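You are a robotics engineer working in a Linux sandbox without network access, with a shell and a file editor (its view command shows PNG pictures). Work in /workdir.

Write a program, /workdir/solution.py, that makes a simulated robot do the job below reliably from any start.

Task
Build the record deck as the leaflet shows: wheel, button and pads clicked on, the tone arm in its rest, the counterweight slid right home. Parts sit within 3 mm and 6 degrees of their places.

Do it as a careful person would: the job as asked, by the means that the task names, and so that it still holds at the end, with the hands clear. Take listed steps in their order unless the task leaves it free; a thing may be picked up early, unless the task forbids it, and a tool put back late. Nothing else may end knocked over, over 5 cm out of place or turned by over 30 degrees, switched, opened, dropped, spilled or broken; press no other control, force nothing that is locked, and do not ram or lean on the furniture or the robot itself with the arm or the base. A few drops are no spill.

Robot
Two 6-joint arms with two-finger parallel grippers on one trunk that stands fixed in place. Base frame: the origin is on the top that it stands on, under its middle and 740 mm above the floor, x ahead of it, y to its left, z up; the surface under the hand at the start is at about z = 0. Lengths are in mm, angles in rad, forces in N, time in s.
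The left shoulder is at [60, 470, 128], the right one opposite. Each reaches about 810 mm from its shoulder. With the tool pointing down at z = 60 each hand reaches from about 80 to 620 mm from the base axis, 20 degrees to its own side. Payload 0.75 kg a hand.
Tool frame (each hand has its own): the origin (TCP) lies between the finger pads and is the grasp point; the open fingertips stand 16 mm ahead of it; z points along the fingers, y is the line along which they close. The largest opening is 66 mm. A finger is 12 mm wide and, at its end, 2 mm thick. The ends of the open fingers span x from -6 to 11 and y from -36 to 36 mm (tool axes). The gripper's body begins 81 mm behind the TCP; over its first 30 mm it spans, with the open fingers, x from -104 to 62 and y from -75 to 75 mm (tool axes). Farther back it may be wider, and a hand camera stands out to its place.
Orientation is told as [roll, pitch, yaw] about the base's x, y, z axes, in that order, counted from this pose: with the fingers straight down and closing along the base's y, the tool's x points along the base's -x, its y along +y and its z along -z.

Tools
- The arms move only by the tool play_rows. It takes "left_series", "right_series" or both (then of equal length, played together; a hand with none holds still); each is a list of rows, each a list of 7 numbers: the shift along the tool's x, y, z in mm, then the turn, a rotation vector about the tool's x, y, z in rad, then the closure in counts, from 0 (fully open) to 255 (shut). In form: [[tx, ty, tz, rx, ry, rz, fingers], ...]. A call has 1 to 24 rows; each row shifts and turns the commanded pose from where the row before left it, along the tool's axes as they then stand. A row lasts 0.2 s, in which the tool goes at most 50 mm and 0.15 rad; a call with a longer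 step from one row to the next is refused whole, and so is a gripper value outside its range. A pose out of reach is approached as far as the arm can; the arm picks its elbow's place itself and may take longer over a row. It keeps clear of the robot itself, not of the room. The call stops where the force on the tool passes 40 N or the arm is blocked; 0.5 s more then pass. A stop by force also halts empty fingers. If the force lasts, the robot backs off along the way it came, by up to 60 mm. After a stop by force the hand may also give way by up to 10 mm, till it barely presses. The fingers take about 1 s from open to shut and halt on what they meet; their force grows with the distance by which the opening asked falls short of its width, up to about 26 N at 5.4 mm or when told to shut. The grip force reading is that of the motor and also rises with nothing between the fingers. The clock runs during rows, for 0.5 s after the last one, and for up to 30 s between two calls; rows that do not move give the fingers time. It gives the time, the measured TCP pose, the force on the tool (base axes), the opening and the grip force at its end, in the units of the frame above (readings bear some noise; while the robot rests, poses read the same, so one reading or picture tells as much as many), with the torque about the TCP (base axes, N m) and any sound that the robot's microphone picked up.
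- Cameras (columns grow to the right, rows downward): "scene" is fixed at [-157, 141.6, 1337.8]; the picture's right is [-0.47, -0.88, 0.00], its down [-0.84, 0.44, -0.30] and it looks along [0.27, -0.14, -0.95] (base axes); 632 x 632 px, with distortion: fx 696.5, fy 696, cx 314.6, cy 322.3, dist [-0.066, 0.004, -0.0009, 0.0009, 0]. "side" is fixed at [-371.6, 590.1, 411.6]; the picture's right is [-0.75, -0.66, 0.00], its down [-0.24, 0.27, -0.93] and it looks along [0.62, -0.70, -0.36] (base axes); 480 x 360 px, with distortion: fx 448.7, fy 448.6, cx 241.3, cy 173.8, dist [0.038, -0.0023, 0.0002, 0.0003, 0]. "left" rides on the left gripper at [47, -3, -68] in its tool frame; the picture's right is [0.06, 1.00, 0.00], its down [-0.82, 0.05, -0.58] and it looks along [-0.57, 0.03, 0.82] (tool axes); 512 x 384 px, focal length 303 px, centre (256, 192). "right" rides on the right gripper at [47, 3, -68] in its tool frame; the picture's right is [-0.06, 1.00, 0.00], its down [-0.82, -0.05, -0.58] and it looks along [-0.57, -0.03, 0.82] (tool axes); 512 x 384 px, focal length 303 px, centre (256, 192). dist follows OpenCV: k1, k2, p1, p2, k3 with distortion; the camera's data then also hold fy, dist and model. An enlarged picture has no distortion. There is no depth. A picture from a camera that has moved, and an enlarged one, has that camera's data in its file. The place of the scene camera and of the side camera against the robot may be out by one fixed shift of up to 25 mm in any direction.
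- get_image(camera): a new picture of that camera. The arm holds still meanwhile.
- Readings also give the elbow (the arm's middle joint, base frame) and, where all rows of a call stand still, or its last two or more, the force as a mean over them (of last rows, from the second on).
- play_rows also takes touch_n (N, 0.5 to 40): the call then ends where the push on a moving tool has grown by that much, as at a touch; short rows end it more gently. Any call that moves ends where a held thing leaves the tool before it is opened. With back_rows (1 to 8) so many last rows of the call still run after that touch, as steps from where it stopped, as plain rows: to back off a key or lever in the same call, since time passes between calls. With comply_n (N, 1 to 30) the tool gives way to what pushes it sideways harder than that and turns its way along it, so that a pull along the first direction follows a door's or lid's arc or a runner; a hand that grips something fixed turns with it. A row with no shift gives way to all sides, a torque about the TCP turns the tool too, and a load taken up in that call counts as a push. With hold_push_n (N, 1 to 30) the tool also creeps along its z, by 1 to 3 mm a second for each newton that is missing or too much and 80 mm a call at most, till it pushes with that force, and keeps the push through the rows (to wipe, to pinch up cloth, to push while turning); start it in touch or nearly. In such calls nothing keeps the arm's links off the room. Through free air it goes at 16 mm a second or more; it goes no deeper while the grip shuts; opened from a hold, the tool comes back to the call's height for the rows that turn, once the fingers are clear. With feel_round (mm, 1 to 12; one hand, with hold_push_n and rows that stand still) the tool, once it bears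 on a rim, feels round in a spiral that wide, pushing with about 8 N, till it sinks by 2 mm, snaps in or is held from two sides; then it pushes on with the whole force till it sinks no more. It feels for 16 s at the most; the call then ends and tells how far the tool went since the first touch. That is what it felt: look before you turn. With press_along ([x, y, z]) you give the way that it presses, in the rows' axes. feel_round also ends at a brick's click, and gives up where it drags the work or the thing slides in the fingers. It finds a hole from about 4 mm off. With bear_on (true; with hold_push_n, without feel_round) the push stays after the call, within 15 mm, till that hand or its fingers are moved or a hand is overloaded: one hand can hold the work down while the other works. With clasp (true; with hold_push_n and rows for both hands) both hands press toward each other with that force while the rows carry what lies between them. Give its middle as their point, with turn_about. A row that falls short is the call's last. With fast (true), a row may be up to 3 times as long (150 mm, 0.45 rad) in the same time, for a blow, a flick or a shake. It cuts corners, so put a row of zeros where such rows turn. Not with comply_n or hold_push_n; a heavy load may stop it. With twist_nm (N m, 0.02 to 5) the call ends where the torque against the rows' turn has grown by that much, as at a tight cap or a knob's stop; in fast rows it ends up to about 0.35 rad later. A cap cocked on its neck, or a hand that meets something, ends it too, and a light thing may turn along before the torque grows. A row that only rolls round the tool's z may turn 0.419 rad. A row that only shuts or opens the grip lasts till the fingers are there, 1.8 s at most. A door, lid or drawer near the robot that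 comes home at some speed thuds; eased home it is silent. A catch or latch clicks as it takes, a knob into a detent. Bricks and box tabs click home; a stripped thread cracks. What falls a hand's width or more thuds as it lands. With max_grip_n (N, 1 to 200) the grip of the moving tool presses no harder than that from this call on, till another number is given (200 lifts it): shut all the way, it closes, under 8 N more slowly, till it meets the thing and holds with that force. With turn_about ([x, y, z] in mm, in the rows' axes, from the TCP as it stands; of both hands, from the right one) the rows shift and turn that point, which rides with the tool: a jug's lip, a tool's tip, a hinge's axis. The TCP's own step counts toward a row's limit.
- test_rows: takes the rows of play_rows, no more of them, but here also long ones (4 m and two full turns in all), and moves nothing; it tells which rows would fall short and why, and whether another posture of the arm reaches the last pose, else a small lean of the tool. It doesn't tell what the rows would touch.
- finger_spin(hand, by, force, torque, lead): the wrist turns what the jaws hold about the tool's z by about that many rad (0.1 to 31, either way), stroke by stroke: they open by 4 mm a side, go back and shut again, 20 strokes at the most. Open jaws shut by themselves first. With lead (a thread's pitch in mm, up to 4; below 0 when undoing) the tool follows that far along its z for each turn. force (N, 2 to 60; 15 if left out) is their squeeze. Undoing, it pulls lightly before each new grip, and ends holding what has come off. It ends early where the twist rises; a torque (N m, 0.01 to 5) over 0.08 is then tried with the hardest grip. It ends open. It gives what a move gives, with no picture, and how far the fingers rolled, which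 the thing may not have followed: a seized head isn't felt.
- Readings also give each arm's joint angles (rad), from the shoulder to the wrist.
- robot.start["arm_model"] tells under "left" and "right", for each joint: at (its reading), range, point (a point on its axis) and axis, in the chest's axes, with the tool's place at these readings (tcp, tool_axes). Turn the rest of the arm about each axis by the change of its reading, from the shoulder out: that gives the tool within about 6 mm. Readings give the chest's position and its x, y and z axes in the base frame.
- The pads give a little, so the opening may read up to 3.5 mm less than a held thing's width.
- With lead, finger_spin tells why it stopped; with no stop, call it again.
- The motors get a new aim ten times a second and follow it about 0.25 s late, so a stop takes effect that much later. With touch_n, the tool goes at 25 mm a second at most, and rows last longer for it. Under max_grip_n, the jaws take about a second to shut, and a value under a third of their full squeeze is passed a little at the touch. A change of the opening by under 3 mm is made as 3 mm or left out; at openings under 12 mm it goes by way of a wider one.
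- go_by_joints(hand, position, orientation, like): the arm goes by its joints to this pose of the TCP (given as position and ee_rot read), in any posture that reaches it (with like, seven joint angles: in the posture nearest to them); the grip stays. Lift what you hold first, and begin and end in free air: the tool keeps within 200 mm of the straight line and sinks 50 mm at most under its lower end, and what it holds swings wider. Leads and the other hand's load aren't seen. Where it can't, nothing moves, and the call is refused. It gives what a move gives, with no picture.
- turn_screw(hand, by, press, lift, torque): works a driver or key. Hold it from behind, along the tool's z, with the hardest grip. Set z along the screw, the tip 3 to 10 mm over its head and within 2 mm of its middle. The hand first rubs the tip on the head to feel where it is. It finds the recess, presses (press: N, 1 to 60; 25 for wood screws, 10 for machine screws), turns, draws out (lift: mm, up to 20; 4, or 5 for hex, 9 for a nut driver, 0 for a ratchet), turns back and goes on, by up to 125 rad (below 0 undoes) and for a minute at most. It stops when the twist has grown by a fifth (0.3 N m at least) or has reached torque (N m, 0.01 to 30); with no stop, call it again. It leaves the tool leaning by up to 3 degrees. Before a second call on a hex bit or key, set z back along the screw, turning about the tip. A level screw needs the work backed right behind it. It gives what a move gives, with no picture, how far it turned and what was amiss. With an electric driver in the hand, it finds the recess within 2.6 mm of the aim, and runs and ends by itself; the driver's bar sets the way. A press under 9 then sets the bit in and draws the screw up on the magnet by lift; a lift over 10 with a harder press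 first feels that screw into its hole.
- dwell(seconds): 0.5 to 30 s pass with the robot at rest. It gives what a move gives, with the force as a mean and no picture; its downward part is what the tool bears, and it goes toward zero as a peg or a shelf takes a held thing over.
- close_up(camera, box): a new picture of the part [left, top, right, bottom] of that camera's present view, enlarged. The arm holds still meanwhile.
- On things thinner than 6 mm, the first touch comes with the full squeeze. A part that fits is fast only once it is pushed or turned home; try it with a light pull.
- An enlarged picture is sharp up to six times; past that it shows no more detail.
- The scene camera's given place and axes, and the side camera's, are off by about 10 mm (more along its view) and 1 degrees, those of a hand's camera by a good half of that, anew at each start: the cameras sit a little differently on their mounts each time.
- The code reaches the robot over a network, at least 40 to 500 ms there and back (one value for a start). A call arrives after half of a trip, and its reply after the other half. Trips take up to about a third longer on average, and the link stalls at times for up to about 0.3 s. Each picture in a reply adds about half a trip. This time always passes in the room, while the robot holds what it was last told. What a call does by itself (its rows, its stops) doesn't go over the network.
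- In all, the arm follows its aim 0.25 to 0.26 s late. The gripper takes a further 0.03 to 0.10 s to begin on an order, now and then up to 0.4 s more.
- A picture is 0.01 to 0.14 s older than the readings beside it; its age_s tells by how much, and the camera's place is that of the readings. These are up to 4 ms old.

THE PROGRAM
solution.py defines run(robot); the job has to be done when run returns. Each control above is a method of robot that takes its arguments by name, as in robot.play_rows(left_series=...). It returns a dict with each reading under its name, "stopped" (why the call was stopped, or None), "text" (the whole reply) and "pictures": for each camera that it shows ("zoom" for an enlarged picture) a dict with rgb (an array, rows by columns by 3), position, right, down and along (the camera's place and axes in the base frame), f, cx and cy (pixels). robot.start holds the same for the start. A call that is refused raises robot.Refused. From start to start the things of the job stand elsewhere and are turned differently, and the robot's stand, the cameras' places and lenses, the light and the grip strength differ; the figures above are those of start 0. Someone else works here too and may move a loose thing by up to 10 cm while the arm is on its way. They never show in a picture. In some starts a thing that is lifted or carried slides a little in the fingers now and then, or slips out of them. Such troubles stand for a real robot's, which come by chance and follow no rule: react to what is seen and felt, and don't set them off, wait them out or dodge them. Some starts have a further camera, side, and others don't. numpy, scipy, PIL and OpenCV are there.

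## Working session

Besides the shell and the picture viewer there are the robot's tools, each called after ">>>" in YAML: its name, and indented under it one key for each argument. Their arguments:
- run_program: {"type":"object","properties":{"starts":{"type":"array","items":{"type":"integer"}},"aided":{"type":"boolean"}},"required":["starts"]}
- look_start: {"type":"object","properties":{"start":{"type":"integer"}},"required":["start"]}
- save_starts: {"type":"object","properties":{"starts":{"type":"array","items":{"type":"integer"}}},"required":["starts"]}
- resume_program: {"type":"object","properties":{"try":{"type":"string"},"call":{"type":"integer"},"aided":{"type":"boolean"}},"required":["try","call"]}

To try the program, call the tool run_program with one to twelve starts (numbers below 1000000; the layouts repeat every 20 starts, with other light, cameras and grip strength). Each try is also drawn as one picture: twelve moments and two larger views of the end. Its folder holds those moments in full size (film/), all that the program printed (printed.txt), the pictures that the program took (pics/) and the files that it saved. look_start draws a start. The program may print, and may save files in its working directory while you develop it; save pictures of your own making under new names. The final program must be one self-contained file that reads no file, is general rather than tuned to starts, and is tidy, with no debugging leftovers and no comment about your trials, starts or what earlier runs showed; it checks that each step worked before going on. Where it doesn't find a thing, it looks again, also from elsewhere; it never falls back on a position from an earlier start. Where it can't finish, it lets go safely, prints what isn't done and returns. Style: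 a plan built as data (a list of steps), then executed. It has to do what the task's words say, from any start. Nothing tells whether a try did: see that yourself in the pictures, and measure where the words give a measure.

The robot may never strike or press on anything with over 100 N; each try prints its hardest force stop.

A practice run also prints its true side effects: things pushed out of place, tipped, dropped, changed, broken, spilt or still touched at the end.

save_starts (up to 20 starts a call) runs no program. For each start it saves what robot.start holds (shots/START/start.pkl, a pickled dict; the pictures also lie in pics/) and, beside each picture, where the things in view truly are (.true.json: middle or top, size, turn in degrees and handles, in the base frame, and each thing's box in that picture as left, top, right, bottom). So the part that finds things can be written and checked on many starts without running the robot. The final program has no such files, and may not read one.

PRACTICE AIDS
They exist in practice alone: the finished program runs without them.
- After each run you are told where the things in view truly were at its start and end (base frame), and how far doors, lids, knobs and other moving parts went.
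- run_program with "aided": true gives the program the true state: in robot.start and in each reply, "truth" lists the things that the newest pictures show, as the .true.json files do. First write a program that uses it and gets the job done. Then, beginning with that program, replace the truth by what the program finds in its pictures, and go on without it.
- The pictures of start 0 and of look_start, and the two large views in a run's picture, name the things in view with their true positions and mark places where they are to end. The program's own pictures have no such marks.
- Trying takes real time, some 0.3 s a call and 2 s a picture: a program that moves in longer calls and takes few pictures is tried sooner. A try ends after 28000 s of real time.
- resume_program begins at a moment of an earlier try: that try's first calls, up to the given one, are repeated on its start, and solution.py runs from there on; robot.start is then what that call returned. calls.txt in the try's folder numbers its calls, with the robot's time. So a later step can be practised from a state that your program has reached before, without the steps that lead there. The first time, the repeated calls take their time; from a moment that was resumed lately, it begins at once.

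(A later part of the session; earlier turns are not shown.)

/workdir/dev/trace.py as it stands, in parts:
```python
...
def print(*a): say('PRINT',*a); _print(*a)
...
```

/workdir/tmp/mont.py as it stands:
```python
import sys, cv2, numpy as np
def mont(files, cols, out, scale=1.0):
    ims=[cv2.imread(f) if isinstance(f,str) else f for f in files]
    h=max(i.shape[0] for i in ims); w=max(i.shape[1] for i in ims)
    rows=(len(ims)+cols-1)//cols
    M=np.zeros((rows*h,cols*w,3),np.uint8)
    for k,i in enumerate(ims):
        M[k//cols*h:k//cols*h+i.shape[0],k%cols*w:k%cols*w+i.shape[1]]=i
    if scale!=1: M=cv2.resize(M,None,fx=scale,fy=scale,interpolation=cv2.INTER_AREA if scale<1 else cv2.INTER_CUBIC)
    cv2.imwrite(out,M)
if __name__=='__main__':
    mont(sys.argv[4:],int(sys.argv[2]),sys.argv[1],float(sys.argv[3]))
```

View /workdir/tmp/m209.png

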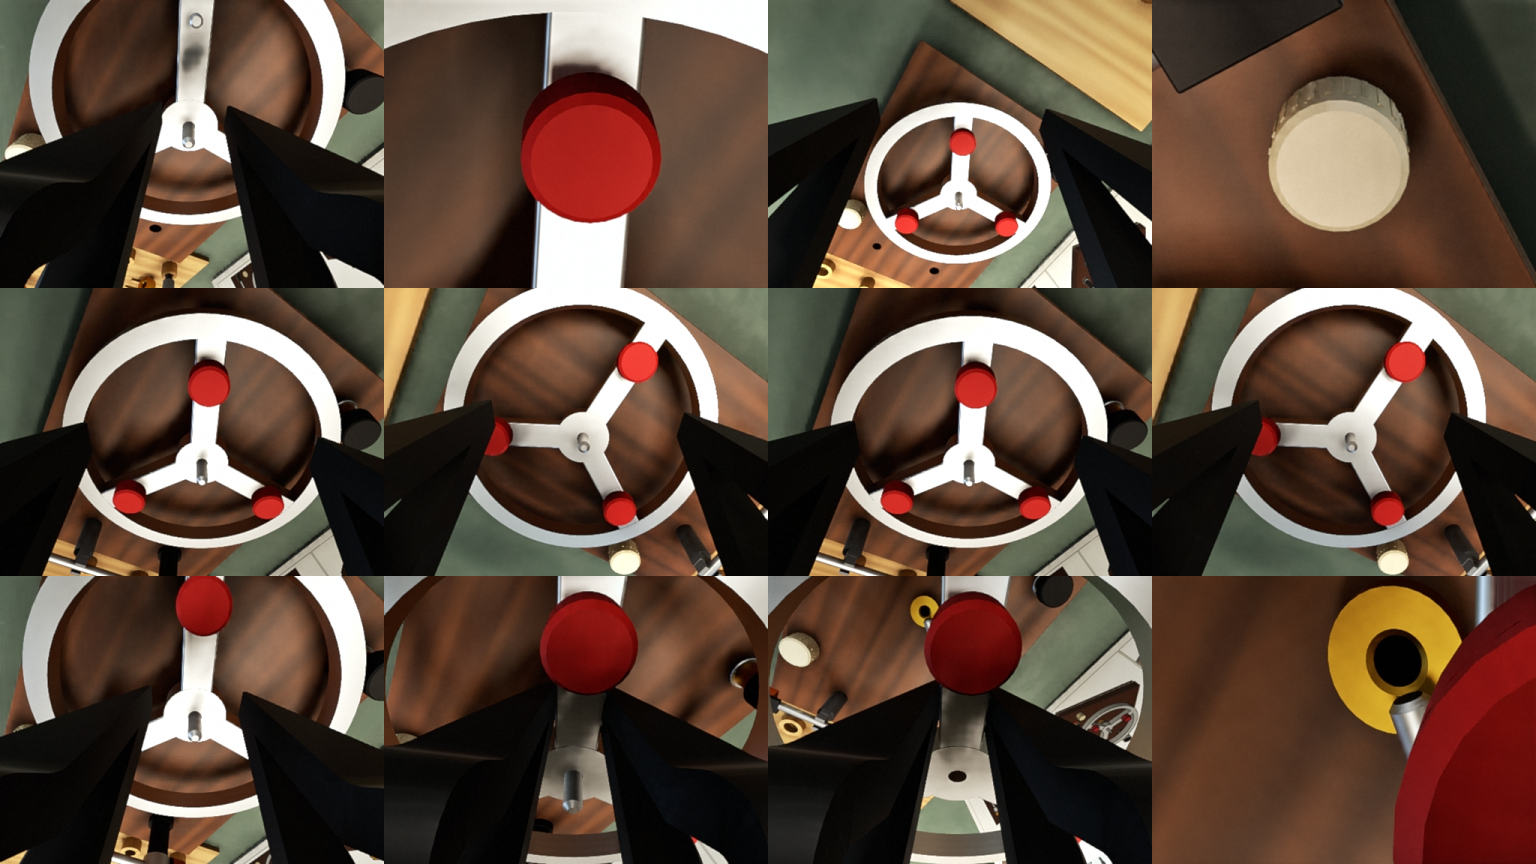

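```bash
cd /workdir; P=runs/057_start212/pics; python3 tmp/mont.py tmp/m212.png 4 0.75 $P/718_zoom.png $P/722_zoom.png $P/727_zoom.png $P/730_right.png $P/731_zoom.png $P/733_zoom.png $P/737_zoom.png $P/744_zoom.png $P/745_right.png $P/748_zoom.png $P/749_right.png $P/768_zoom.png $P/773_zoom.png $P/778_right.png $P/779_zoom.png $P/790_zoom.png; sed -n 675,715p runs/057_start212/calls.txt | tr '\n' ';'
```

```text
675 1230.0 s play_rows;676 1232.3 s go_by_joints;677 1232.5 s get_image;678 1232.8 s close_up;679 1234.6 s go_by_joints;680 1234.8 s close_up;681 1237.3 s play_rows;682 1239.4 s play_rows;683 1242.2 s play_rows;684 1242.4 s close_up;685 1245.1 s play_rows;686 1247.2 s play_rows;687 1249.3 s play_rows;688 1251.5 s play_rows;689 1252.4 s play_rows;690 1254.6 s play_rows;691 1254.8 s close_up;692 1255.1 s get_image;693 1256.6 s play_rows;694 1259.5 s go_by_joints;695 1259.8 s close_up;696 1260.1 s get_image;697 1261.5 s go_by_joints;698 1262.6 s go_by_joints;699 1263.8 s play_rows;700 1264.8 s play_rows;701 1266.7 s go_by_joints;702 1266.9 s close_up;703 1267.2 s close_up;704 1267.5 s close_up;705 1267.9 s close_up;706 1269.5 s go_by_joints;707 1269.8 s close_up;708 1270.1 s close_up;709 1270.4 s close_up;710 1270.7 s close_up;711 1279.8 s play_rows;712 1281.9 s go_by_joints;713 1283.6 s play_rows;714 1283.8 s close_up;715 1286.8 s play_rows;
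```

View /workdir/tmp/m212.png

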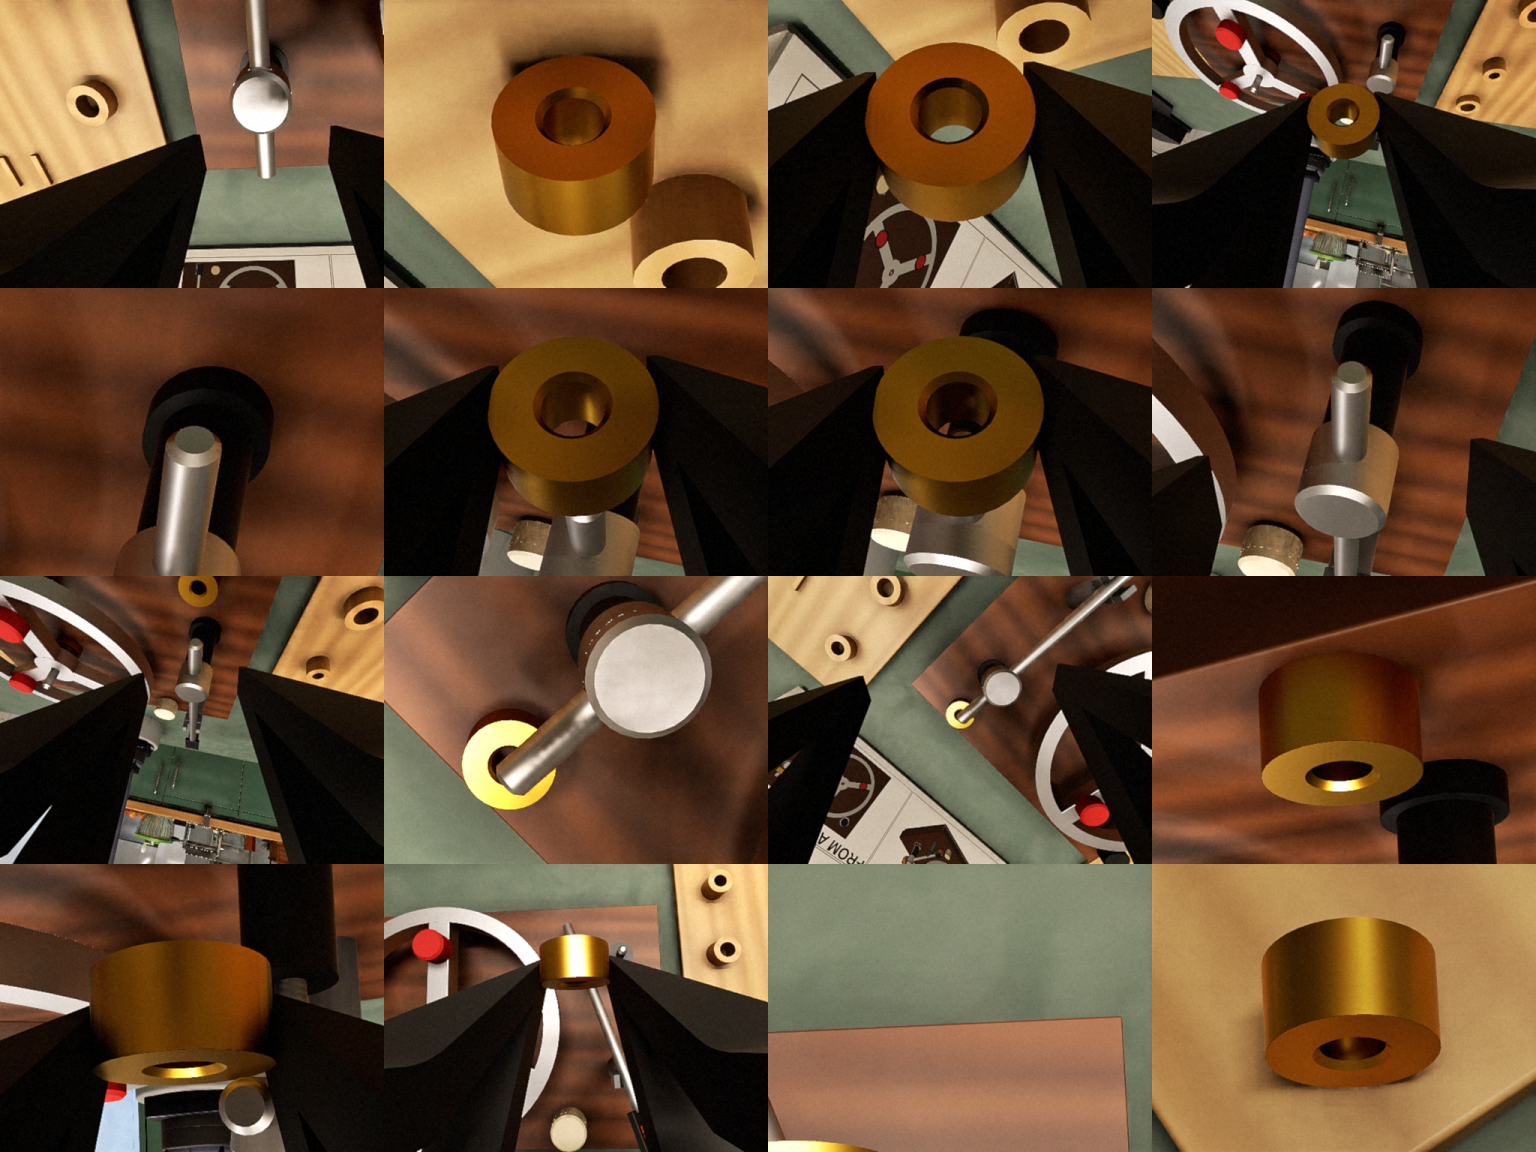

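```bash
cd /workdir; for f in runs/04[2-5]*/log.txt; do echo "--$(echo $f | cut -c6-17)"; awk '/== weight fit_part/{p=1;next} /^==/{p=0} p' $f | grep "^slip_on\|^drive\|^let go\|^standing\|PRINT\|^take" | cut -c1-230 | sed 's/F(.*//; s/ d(.*) v[0-9]*//'; done | head -130
```

```text
--042_start125
take #681  right cost 6.2 lean 180 w23 op41 short0 tool(-3.0 0.0 -5.3) 
take #695  right cost 12.1 lean 130 w23 op41 short0 tool(4.8 0.0 -6.0) !! stopped in row 5 (right hand): the held thing left the tool; the commanded pose 
PRINT weight: stopped in row 5 (right hand): the held thing left the tool; the commanded pose is now the measured one
take #720  right cost 12.1 lean 130 w23 op41 short0 tool(4.8 0.0 -6.0) 
slip_on #740  True (0.1 0.1 -3.1) 
drive #744  (-0.1 -0.0 16.5) (-0.1 -0.2 10.5) (-0.1 -0.5 4.3) (0.2 -0.5 -1.4) 
let go at (-0.2 0.5 -1.4) rot(-0.0 -0.6 175.6) 
standing_out #748 s0.79 0.1 
standing_out #762 s0.74 0.1 
--042_start131
take #912  right cost 7.5 lean 60 w23 op41 short0 tool(11.3 0.0 9.1) 
slip_on #922  True (-1.0 0.5 -4.4) 
drive #927  (0.6 0.1 15.1) (-0.6 0.5 9.1) (-0.1 -0.2 4.9) (-0.0 -0.8 1.9)2 (0.1 -1.5 -0.1)1 
let go at (-0.8 1.4 -0.0) rot(-11.5 -0.8 -179.2) 
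standing_out #931 s0.62 2.8 
standing_out #942 s0.78 -0.1 
--042_start134
take #543  right cost 8.0 lean 120 w23 op41 short0 tool(-11.3 0.0 2.9) 
slip_on #554  True (-0.1 0.7 -3.2) 
drive #558  (-0.3 1.2 16.7) (-1.1 0.5 10.3) (-0.7 1.3 3.5) (-0.1 0.4 -0.7) 
let go at (-0.2 0.3 -0.7) rot(-1.7 0.7 -5.7) 
standing_out #562 s0.69 -0.4 
standing_out #575 s0.67 0.1 
--042_start135
take #586  right cost 7.5 lean 60 w23 op41 short0 tool(9.1 0.0 9.8) 
slip_on #598  True (0.9 -0.7 -3.1) 
drive #604  (-0.8 0.6 16.7) (-0.5 0.2 11.4) (-0.5 -1.0 6.8) (-0.3 0.5 2.6) (-0.7 -0.7 0.6)2 (-0.1 -0.9 -0.5)3 
let go at (-1.0 0.7 -0.4) rot(-9.4 -0.7 -164.7) 
standing_out #608 s0.63 3.5 
standing_out #620 s0.77 -0.1 
--042_start136
--042_start137
take #680  right cost 8.2 lean 105 w23 op41 short0 tool(-9.3 0.0 6.6) 
slip_on #693  True (-0.5 0.6 -3.8) 
drive #697  (-0.5 -0.1 16.0) (-0.3 0.1 10.4) (-0.7 -0.2 4.6) (-1.0 0.4 -0.4) 
let go at (-1.5 -0.1 -0.4) rot(-1.8 3.7 12.1) 
standing_out #701 s0.81 0.3 
standing_out #713 s0.77 0.0 
--042_start139
take #876  right cost 8.3 lean 120 w23 op41 short0 tool(-11.3 0.0 2.9) 
slip_on #889  True (-0.8 -0.4 -4.1) 
drive #893  (-0.4 0.1 16.0) (-0.6 -0.2 9.7) (-0.0 0.4 3.7) (-0.5 0.3 -1.1) 
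let go at (-0.6 0.1 -1.1) rot(-1.9 0.1 -6.2) 
standing_out #897 s0.67 -0.3 
standing_out #910 s0.70 0.2 
--043_start136
--044_start136
--045_start143
take #603  right cost 13.4 lean 90 w23 op35 short0 tool(11.3 0.0 7.0) 
slip_on #618  True (0.3 -0.0 -3.0) 
drive #624  (-0.1 -0.4 16.1) (0.4 -0.1 10.3) (1.1 -0.2 7.6) (-0.5 -0.9 3.3)3 (0.8 0.1 1.7)1 (0.0 -0.8 -0.8)3 
let go at (-1.2 -0.5 -0.8) rot(-8.2 -6.4 -134.8) 
standing_out #628 s0.63 1.2 
standing_out #640 s0.71 0.0 
--045_start144
take #617  right cost 14.0 lean 42 w23 op41 short0 tool(8.1 0.0 14.5) 
slip_on #630  True (-0.6 -0.6 -3.8) 
drive #635  (-0.2 -1.1 15.7) (-0.4 -1.1 9.7) (-0.3 -1.0 4.1) (0.7 -0.7 1.0) (0.8 -0.8 0.2)2 
let go at (-1.1 -0.7 0.3) rot(-1.4 -11.0 -170.5) 
standing_out #639 s0.66 5.3 
standing_out #652 s0.70 0.3 
--045_start148
take #669  right cost 8.3 lean 120 w23 op41 short0 tool(-11.3 0.0 2.9) 
slip_on #682  True (0.4 -0.1 -4.4) 
drive #686  (-0.1 1.2 15.0) (0.3 0.2 8.5) (-0.0 -1.1 3.4) (-0.1 -0.7 -0.2) 
let go at (-0.1 -0.7 -0.2) rot(-0.2 0.2 -4.4) 
standing_out #690 s0.78 0.4 
standing_out #702 s0.76 0.0 
--045_start156
take #676  right cost 8.1 lean 60 w23 op35 short0 tool(11.3 0.0 9.1) 
slip_on #689  True (0.8 0.2 -2.3) 
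drive #696  (-0.1 -0.6 17.9) (-0.3 -1.1 12.9) (-0.3 -1.2 7.8) (0.9 -0.1 4.3) (0.1 -1.6 1.6)2 (0.6 -1.5 0.4)2 (0.5 -2.2 -1.7)5 
let go at (-1.0 0.8 -1.6) rot(0.3 -13.1 -170.4) 
standing_out #700 s0.67 2.1 
standing_out #713 s0.76 -0.0 
--045_start157
take #547  right cost 8.2 lean 60 w23 op41 short0 tool(11.3 0.0 9.1) 
slip_on #557  True (-0.7 2.6 -1.8) 
drive #563  (-0.4 2.7 20.4) (1.1 2.0 17.7)4 (0.4 -1.9 11.4)4 (0.0 -0.2 6.6) (-0.6 0.9 1.3) (0.1 1.1 -0.3) 
let go at (-0.8 -1.2 -0.3) rot(9.8 0.9 178.4) 
standing_out #567 s0.64 2.6 
standing_out #578 s0.78 0.1 
--045_start159
take #621  right cost 8.2 lean 120 w23 op41 short0 tool(-9.1 0.0 4.2) 
slip_on #635  True (0.4 -0.4 -3.8) 
drive #639  (-0.0 0.3 15.7) (0.2 -0.2 9.0) (0.1 0.3 2.2) (0.2 -0.1 -0.9) 
let go at (0.2 -0.2 -0.9) rot(-0.7 -0.2 -6.0) 
standing_out #643 s0.75 -0.3 
standing_out #655 s0.82 0.0 
--045_start176
take #555  right cost 8.2 lean 75 w23 op41 short0 tool(9.3 0.0 7.4) 
slip_on #567  True (0.7 1.1 -3.5) 
drive #574  (0.2 0.8 17.5) (0.1 -0.6 12.8)2 (0.3 0.7 8.9) (0.4 -0.2 6.9)2 (0.2 -1.2 2.3)3 (0.4 -1.1 1.5)1 (0.2 -2.2 -2.2)4 
let go at (-0.9 0.9 -2.1) rot(-1.9 -11.9 -169.6) 
standing_out #578 s0.62 1.4 
standing_out #594 s0.69 0.0 
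```

```bash
cd /workdir; sed -n 1,152p src/20_shapes.py; sed -n 38,62p src/50_parts.py
```

```text
# ---------------------------------------------------------------- solids and their outlines

class Lathe:
    """A turned solid about its z axis: an outer profile of (radius, z), and rims of its bore."""

    def __init__(self, profile, rims=(), bore=0.0, place=None, paint=None):
        self.profile = np.array(profile, float)
        self.rims = np.unique(np.array(list(profile) + list(rims), float), axis=0)
        self.bore = bore
        self.place = np.eye(4) if place is None else place
        self.back = np.linalg.inv(self.place)
        self.paint = paint

    def depth(self, points):
        """How far points lie inside (below zero: outside)."""
        p = apply(self.back, points)
        r, z = np.hypot(p[..., 0], p[..., 1]), p[..., 2]
        radii, heights = self.profile.T
        radial = np.interp(z, heights + 1e-6 * np.arange(len(heights)), radii) - r
        if self.bore:
            radial = np.minimum(radial, r - self.bore)
        return np.minimum(radial, np.minimum(z - heights[0], heights[-1] - z))

    def outline(self, eye, step):
        points, tangents = [], []
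        for r, z in self.rims:
            n = max(12, int(2 * math.pi * r / step))
            a = (np.arange(n) + 0.5) * 2 * math.pi / n
            points.append(np.c_[r * np.cos(a), r * np.sin(a), np.full(n, z)])
            tangents.append(np.c_[-np.sin(a), np.cos(a), np.zeros(n)])
        e = apply(self.back, eye)
        for (r0, z0), (r1, z1) in zip(self.profile, self.profile[1:]):
            if z1 - z0 < 1.5 or abs(r1 - r0) > 1e-6 or math.hypot(e[0], e[1]) < 1.05 * r0:
                continue
            n = max(2, int((z1 - z0) / step))
            z = z0 + (np.arange(n) + 0.5) * (z1 - z0) / n
            for side in (-1, 1):
                a = math.atan2(e[1], e[0]) + side * math.acos(r0 / math.hypot(e[0], e[1]))
                points.append(np.c_[np.full(n, r0 * math.cos(a)), np.full(n, r0 * math.sin(a)), z])
                tangents.append(np.tile(Z, (n, 1)))
        return apply(self.place, np.vstack(points)), np.vstack(tangents) @ self.place[:3, :3].T

    def pieces(self):
        """The corners of convex pieces that make up the solid."""
        a = np.linspace(0, 2 * math.pi, 25)
        circle = np.c_[np.cos(a), np.sin(a), np.zeros(25)]
        for (r0, z0), (r1, z1) in zip(self.profile, self.profile[1:]):
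            rims = np.array([r * circle + z * Z for r, z in ((r0, z0), (r1, z1), (self.bore, z0), (self.bore, z1))])
            for sector in [rims[:, k:k + 2] for k in range(24)] if self.bore > 20 else [rims[:2]] if z1 > z0 else []:
                yield apply(self.place, sector.reshape(-1, 3))

    def skin(self, step):
        """Points all over the surface, with their normals."""
        points, normals = [], []
        closed = np.vstack([[self.bore, self.profile[0, 1]], self.profile, [self.bore, self.profile[-1, 1]]])
        for p, q in zip(closed, closed[1:]):
            if norm(q - p) < 1e-6:
                continue
            along = unit(q - p)
            m = max(1, round(norm(q - p) / step))
            for r, z in p + np.outer((np.arange(m) + 0.5) / m, q - p):
                a = np.linspace(0, 2 * math.pi, max(4, int(2 * math.pi * r / step)), endpoint=False)
                points.append(np.c_[r * np.cos(a), r * np.sin(a), np.full(len(a), z)])
                normals.append(np.c_[along[1] * np.cos(a), along[1] * np.sin(a), np.full(len(a), -along[0])])
        return apply(self.place, np.vstack(points)), np.vstack(normals) @ self.place[:3, :3].T


class Prism:
    """A convex solid with eight corners, ordered like those of a box (z slowest, y fastest)."""

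    FACES = ((0, 1, 3, 2), (4, 5, 7, 6), (0, 1, 5, 4), (2, 3, 7, 6), (0, 2, 6, 4), (1, 3, 7, 5))

    def __init__(self, corners, place=None, paint=None):
        self.corners = apply(np.eye(4) if place is None else place, corners)
        self.faces = self.corners[np.array(self.FACES)]
        normals = unit(np.cross(self.faces[:, 2] - self.faces[:, 0], self.faces[:, 3] - self.faces[:, 1]))
        outward = self.faces.mean(axis=1) - self.corners.mean(axis=0)
        self.normals = normals * np.sign((normals * outward).sum(axis=1))[:, None]
        self.levels = np.einsum("fi,fci->fc", self.normals, self.faces).max(axis=1)
        self.paint = paint

    def depth(self, points):
        return (self.levels[:, None] - self.normals @ points.reshape(-1, 3).T).min(axis=0).reshape(points.shape[:-1])

    def outline(self, eye, step):
        points, tangents = [], []
        for i, j in itertools.combinations(range(8), 2):
            if i ^ j in (1, 2, 4):
                edge = self.corners[j] - self.corners[i]
                n = max(2, min(60, int(norm(edge) / step)))
                points.append(self.corners[i] + np.outer((np.arange(n) + 0.5) / n, edge))
                tangents.append(np.tile(unit(edge), (n, 1)))
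        return np.vstack(points), np.vstack(tangents)

    def pieces(self):
        yield self.corners

    def skin(self, step):
        points, normals = [], []
        for (a, b, c, d), normal in zip(self.faces, self.normals):
            u, v = (np.linspace(0, 1, 2 + int(norm(e) / step))[:, None] for e in (b - a, d - a))
            near, far = a + u * (b - a), d + u * (c - d)
            points.append((near[:, None] + v * (far - near)[:, None]).reshape(-1, 3))
            normals.append(np.tile(normal, (len(points[-1]), 1)))
        return np.vstack(points), np.vstack(normals)


def block(low, high, **more):
    xs, ys, zs = zip(low, high)
    return Prism([(x, y, z) for z in zs for x in xs for y in ys], **more)


class Shape:
    """A rigid thing made of solids."""

    RAY = np.r_[0.4, 0.8, 1.4, 2.2, 3.2, np.arange(4.5, 30, 2), np.arange(31, 90, 4)]

    def __init__(self, *solids):
        self.solids = solids
        corners = [np.vstack([np.zeros((0, 3)), *solid.pieces()]) for solid in solids]
        self.corners = np.vstack(corners)
        self.boxes = [(solid, c.min(axis=0) - 0.1, c.max(axis=0) + 0.1) for solid, c in zip(solids, corners) if len(c)]

    def depth(self, points):
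        return np.max([s.depth(points) for s in self.solids], axis=0)

    def hides(self, points, eye, reach=1.0):
        """Which points the shape hides from the eye."""
        ways = np.minimum(reach * self.RAY, np.linalg.norm(eye - points, axis=1)[:, None])
        rays = points[:, None] + unit(eye - points)[:, None] * ways[..., None]
        hidden, (lows, highs) = np.zeros(len(points), bool), np.sort([rays[:, 0], rays[:, -1]], axis=0)
        for solid, low, high in self.boxes:
            near = ~hidden & ((lows < high) & (highs > low)).all(axis=1)
            if near.any():
                hidden[near] = (solid.depth(rays[near]) > 0.06).any(axis=1)
        return hidden

    def painted(self, eye, step):
        """Points of the painted faces that are seen from the eye, the area that each shows, and its paint."""
        skins = [(*solid.skin(step), solid.paint) for solid in self.solids if solid.paint is not None]
        points, normals = (np.vstack([skin[k] for skin in skins]) for k in (0, 1))
        paints = np.concatenate([np.full(len(skin[0]), skin[2]) for skin in skins])
        areas = step ** 2 * (unit(eye - points) * normals).sum(axis=1)
        seen = (areas > 0) & ~self.hides(points, eye)
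        return points[seen], areas[seen], paints[seen]

    def outline(self, eye, step):
        """Points and tangents of the edges that are seen from the eye."""
        parts = [s.outline(eye, step) for s in self.solids]
        points, tangents = (np.vstack(p) for p in zip(*parts))
        seen = ~self.hides(points, eye) & (self.depth(points) < 0.06)
        return points[seen], tangents[seen]
BEARING = Shape(turned((7.9, 22), (12, 31), low=0.8, rims=[(5.35, 31), (4.2, 29.8), (4.2, 0)], bore=4.1, paint=BRASS))
SPINDLE = Shape(turned((4, 31), (10, 39), (3.5, 73), low=0.8, high=1.7, paint=STEEL))
WHEEL = Shape(turned((7, 16), rims=[(3.2, 0)], paint=BRASS), turned((11.5, 30), start=16, high=0.8, paint=BLACK))
BUTTON = Shape(turned((13, 17), high=1.5, rims=[(3.2, 0)], paint=CREAM))
PLATTER = Shape(turned((88, 13.8), rims=[(76.7, 0), (76.7, 13.8)], bore=76.65, paint=STEEL),
                turned((17, 14), rims=[(3.6, 14)], bore=3.55, paint=STEEL),
                *[block((14, -7.5, 0), (77.5, 7.5, 13.8), place=third, paint=STEEL) for third in THIRDS],
                *[turned((3, 21), start=13.8, high=1, place=third @ pose((56, 0, 0))) for third in THIRDS])
PAD = pad_shape(22)
REST = Shape(turned((5, 21), (8, 56), low=0.8, paint=GREY), block((-4, -8.5, 56), (4, 8.5, 63.6), paint=GREY),
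             block((-4, -8.5, 63.6), (4, -5, 72), paint=GREY), block((-4, 5, 63.6), (4, 8.5, 72), paint=GREY))
PILLAR = Shape(turned((5.9, 22), (12, 28), (9, 60), low=1, paint=BLACK), turned((3, 72), start=60, high=1.5))
TONE_ARM = Shape(turned((11, 20), high=1.5, paint=STEEL),
                 turned((4, 34), start=9, place=pose((0, 0, 8), swing(Z, X)), paint=STEEL),
                 turned((3.5, 116), start=9, place=pose((0, 0, 8), swing(Z, -X)), paint=STEEL),
                 block((-142, -7.8, 8), (-114.2, 7.8, 12), paint=BLACK), block((-140, -5, -3), (-122, 5, 8)))
WEIGHT = Shape(turned((11.4, 12), rims=[(5.2, 0), (4.2, 1), (5.2, 12), (4.2, 11)], bore=4.1, paint=BRASS))

BOARD = block((-140, -110, 0), (140, 110, 8))
LEFT_BOARD = Shape(BOARD, turned((15, 20), start=8, place=pose((40, 0, 0))))
RIGHT_BOARD = Shape(BOARD, *[turned((r, top), start=8, rims=[(r - 5.3, top)], bore=r - 5.4, place=pose((x, 75, 0)))
                             for x, r, top in ((-100, 14, 18), (-35, 10, 24), (30, 12, 22), (95, 11, 22))],
                    turned((8, 22), start=8, place=pose((60, -65, 0))), block((-25, -75, 8), (-15, -55, 26)),
                    *[block((-25, y, 26), (-15, y + 5, 33)) for y in (-75, -60)],
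                    *[block((63, y - 2, 8), (87, y + 2, 11)) for y in (17, -7)])
```

```bash
cd /workdir; cat > solution.py <<'E'
import cv2, numpy as np
def run(robot):
    r=robot.get_image(camera='right'); t=r['truth']; t=t if isinstance(t,list) else t.get('things',t)
    print([ (x['name'],x['centre'],x.get('size')) for x in t if 'weight' in x['name'] or 'tone' in x['name']], r['right_position'], r['right_ee_rot'], r['right_ft_force'], r['right_gripper_width'])
    a=r['pictures']['right']['rgb']; b=robot.close_up(camera='right',box=[176,40,336,200])['pictures']['zoom']['rgb']
    s=robot.get_image(camera='side')['pictures']['side']['rgb']
    cv2.imwrite('a.png',np.hstack([cv2.resize(np.array(x,np.uint8),(512,384)) for x in (a,b,s)])[:,:,::-1])
E
```

```text
(no output)
```

>>> resume_program:
  try: "057_start212"
  call: 688
  aided: true

```text
start 212: the program crashed; ended at 1252 s after 1 calls; force stops 1, the hardest at 40 N; side effects: deck weight is still touched; picture: runs/058_start212/film.png
truly, at the start (base frame, mm): brass bearing middle [193.0, -188.0, 14.0], turned 173.0 degrees; platter spindle middle [334.0, -315.0, 45.0], turned 116.0 degrees; spoked platter middle [332.0, 256.0, 31.0], turned -84.0 degrees; arm pillar middle [304.0, -224.0, 44.0], turned -9.0 degrees; arm rest middle [399.0, -229.0, 44.0], turned -89.0 degrees; silver tone arm middle [313.0, -371.0, 30.0], turned -89.0 degrees; counterweight middle [405.0, -266.0, 19.0], turned -21.0 degrees; drive wheel middle [180.0, -356.0, 19.0], turned -9.0 degrees; cream start button middle [278.0, -273.0, 17.0], turned -171.0 degrees; red record pad middle [152.0, 333.0, 14.0], turned 146.0 degrees; red record pad middle [209.0, 265.0, 14.0], turned -67.0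 degrees; red record pad middle [193.0, 146.0, 14.0], turned -106.0 degrees; record deck plinth middle [270.0, -30.0, 26.0], turned -90.0 degrees; leaflet middle [560.0, -30.0, 133.0], turned -90.0 degrees; parts board middle [305.0, -306.0, 17.0], turned -89.0 degrees; parts board middle [292.0, 252.0, 14.0], turned -84.0 degrees
truly, at the end (base frame, mm): brass bearing middle [270.0, 5.0, 32.0], turned -4.0 degrees; platter spindle middle [270.0, 5.0, 52.0], turned 102.0 degrees; spoked platter middle [270.0, 6.0, 66.0], turned -90.0 degrees; arm pillar middle [313.0, -125.0, 53.0], turned 10.0 degrees; arm rest middle [235.0, -125.0, 52.0], turned -90.0 degrees; silver tone arm middle [257.0, -126.0, 85.0], turned -89.0 degrees; counterweight middle [349.0, -124.0, 85.0], turned 93.0 degrees; drive wheel middle [341.0, 76.0, 56.0], turned -176.0 degrees; cream start button middle [191.0, -86.0, 50.0], turned -155.0 degrees; red record pad middle [243.0, 54.0, 75.0], turned 135.0 degrees; red record pad middle [242.0, -43.0, 75.0], turned 72.0 degrees; red record pad middle [327.0, 6.0, 75.0], turned 10.0 degrees; record deck plinth middle [270.0, -30.0, 26.0], turned -90.0 degrees; parts board middle [305.0, -306.0, 17.0], turned -89.0 degrees; leaflet middle [560.0, -30.0, 133.0], turned -90.0 degrees; parts board middle [292.0, 253.0, 14.0], turned -84.0 degrees
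Traceback (most recent call last):
  File "solution.py", line 4, in run
    print([ (x['name'],x['centre'],x.get('size')) for x in t if 'weight' in x['name'] or 'tone' in x['name']], r['right_position'], r['right_ee_rot'], r['right_ft_force'], r['right_gripper_width'])
                                                                                                               ~^^^^^^^^^^^^^^^^^^
KeyError: 'right_position'
```

```bash
cd /workdir; cp tmp/final_v2.py solution.py; ls -d runs/058*
```

```text
runs/058_start212
```

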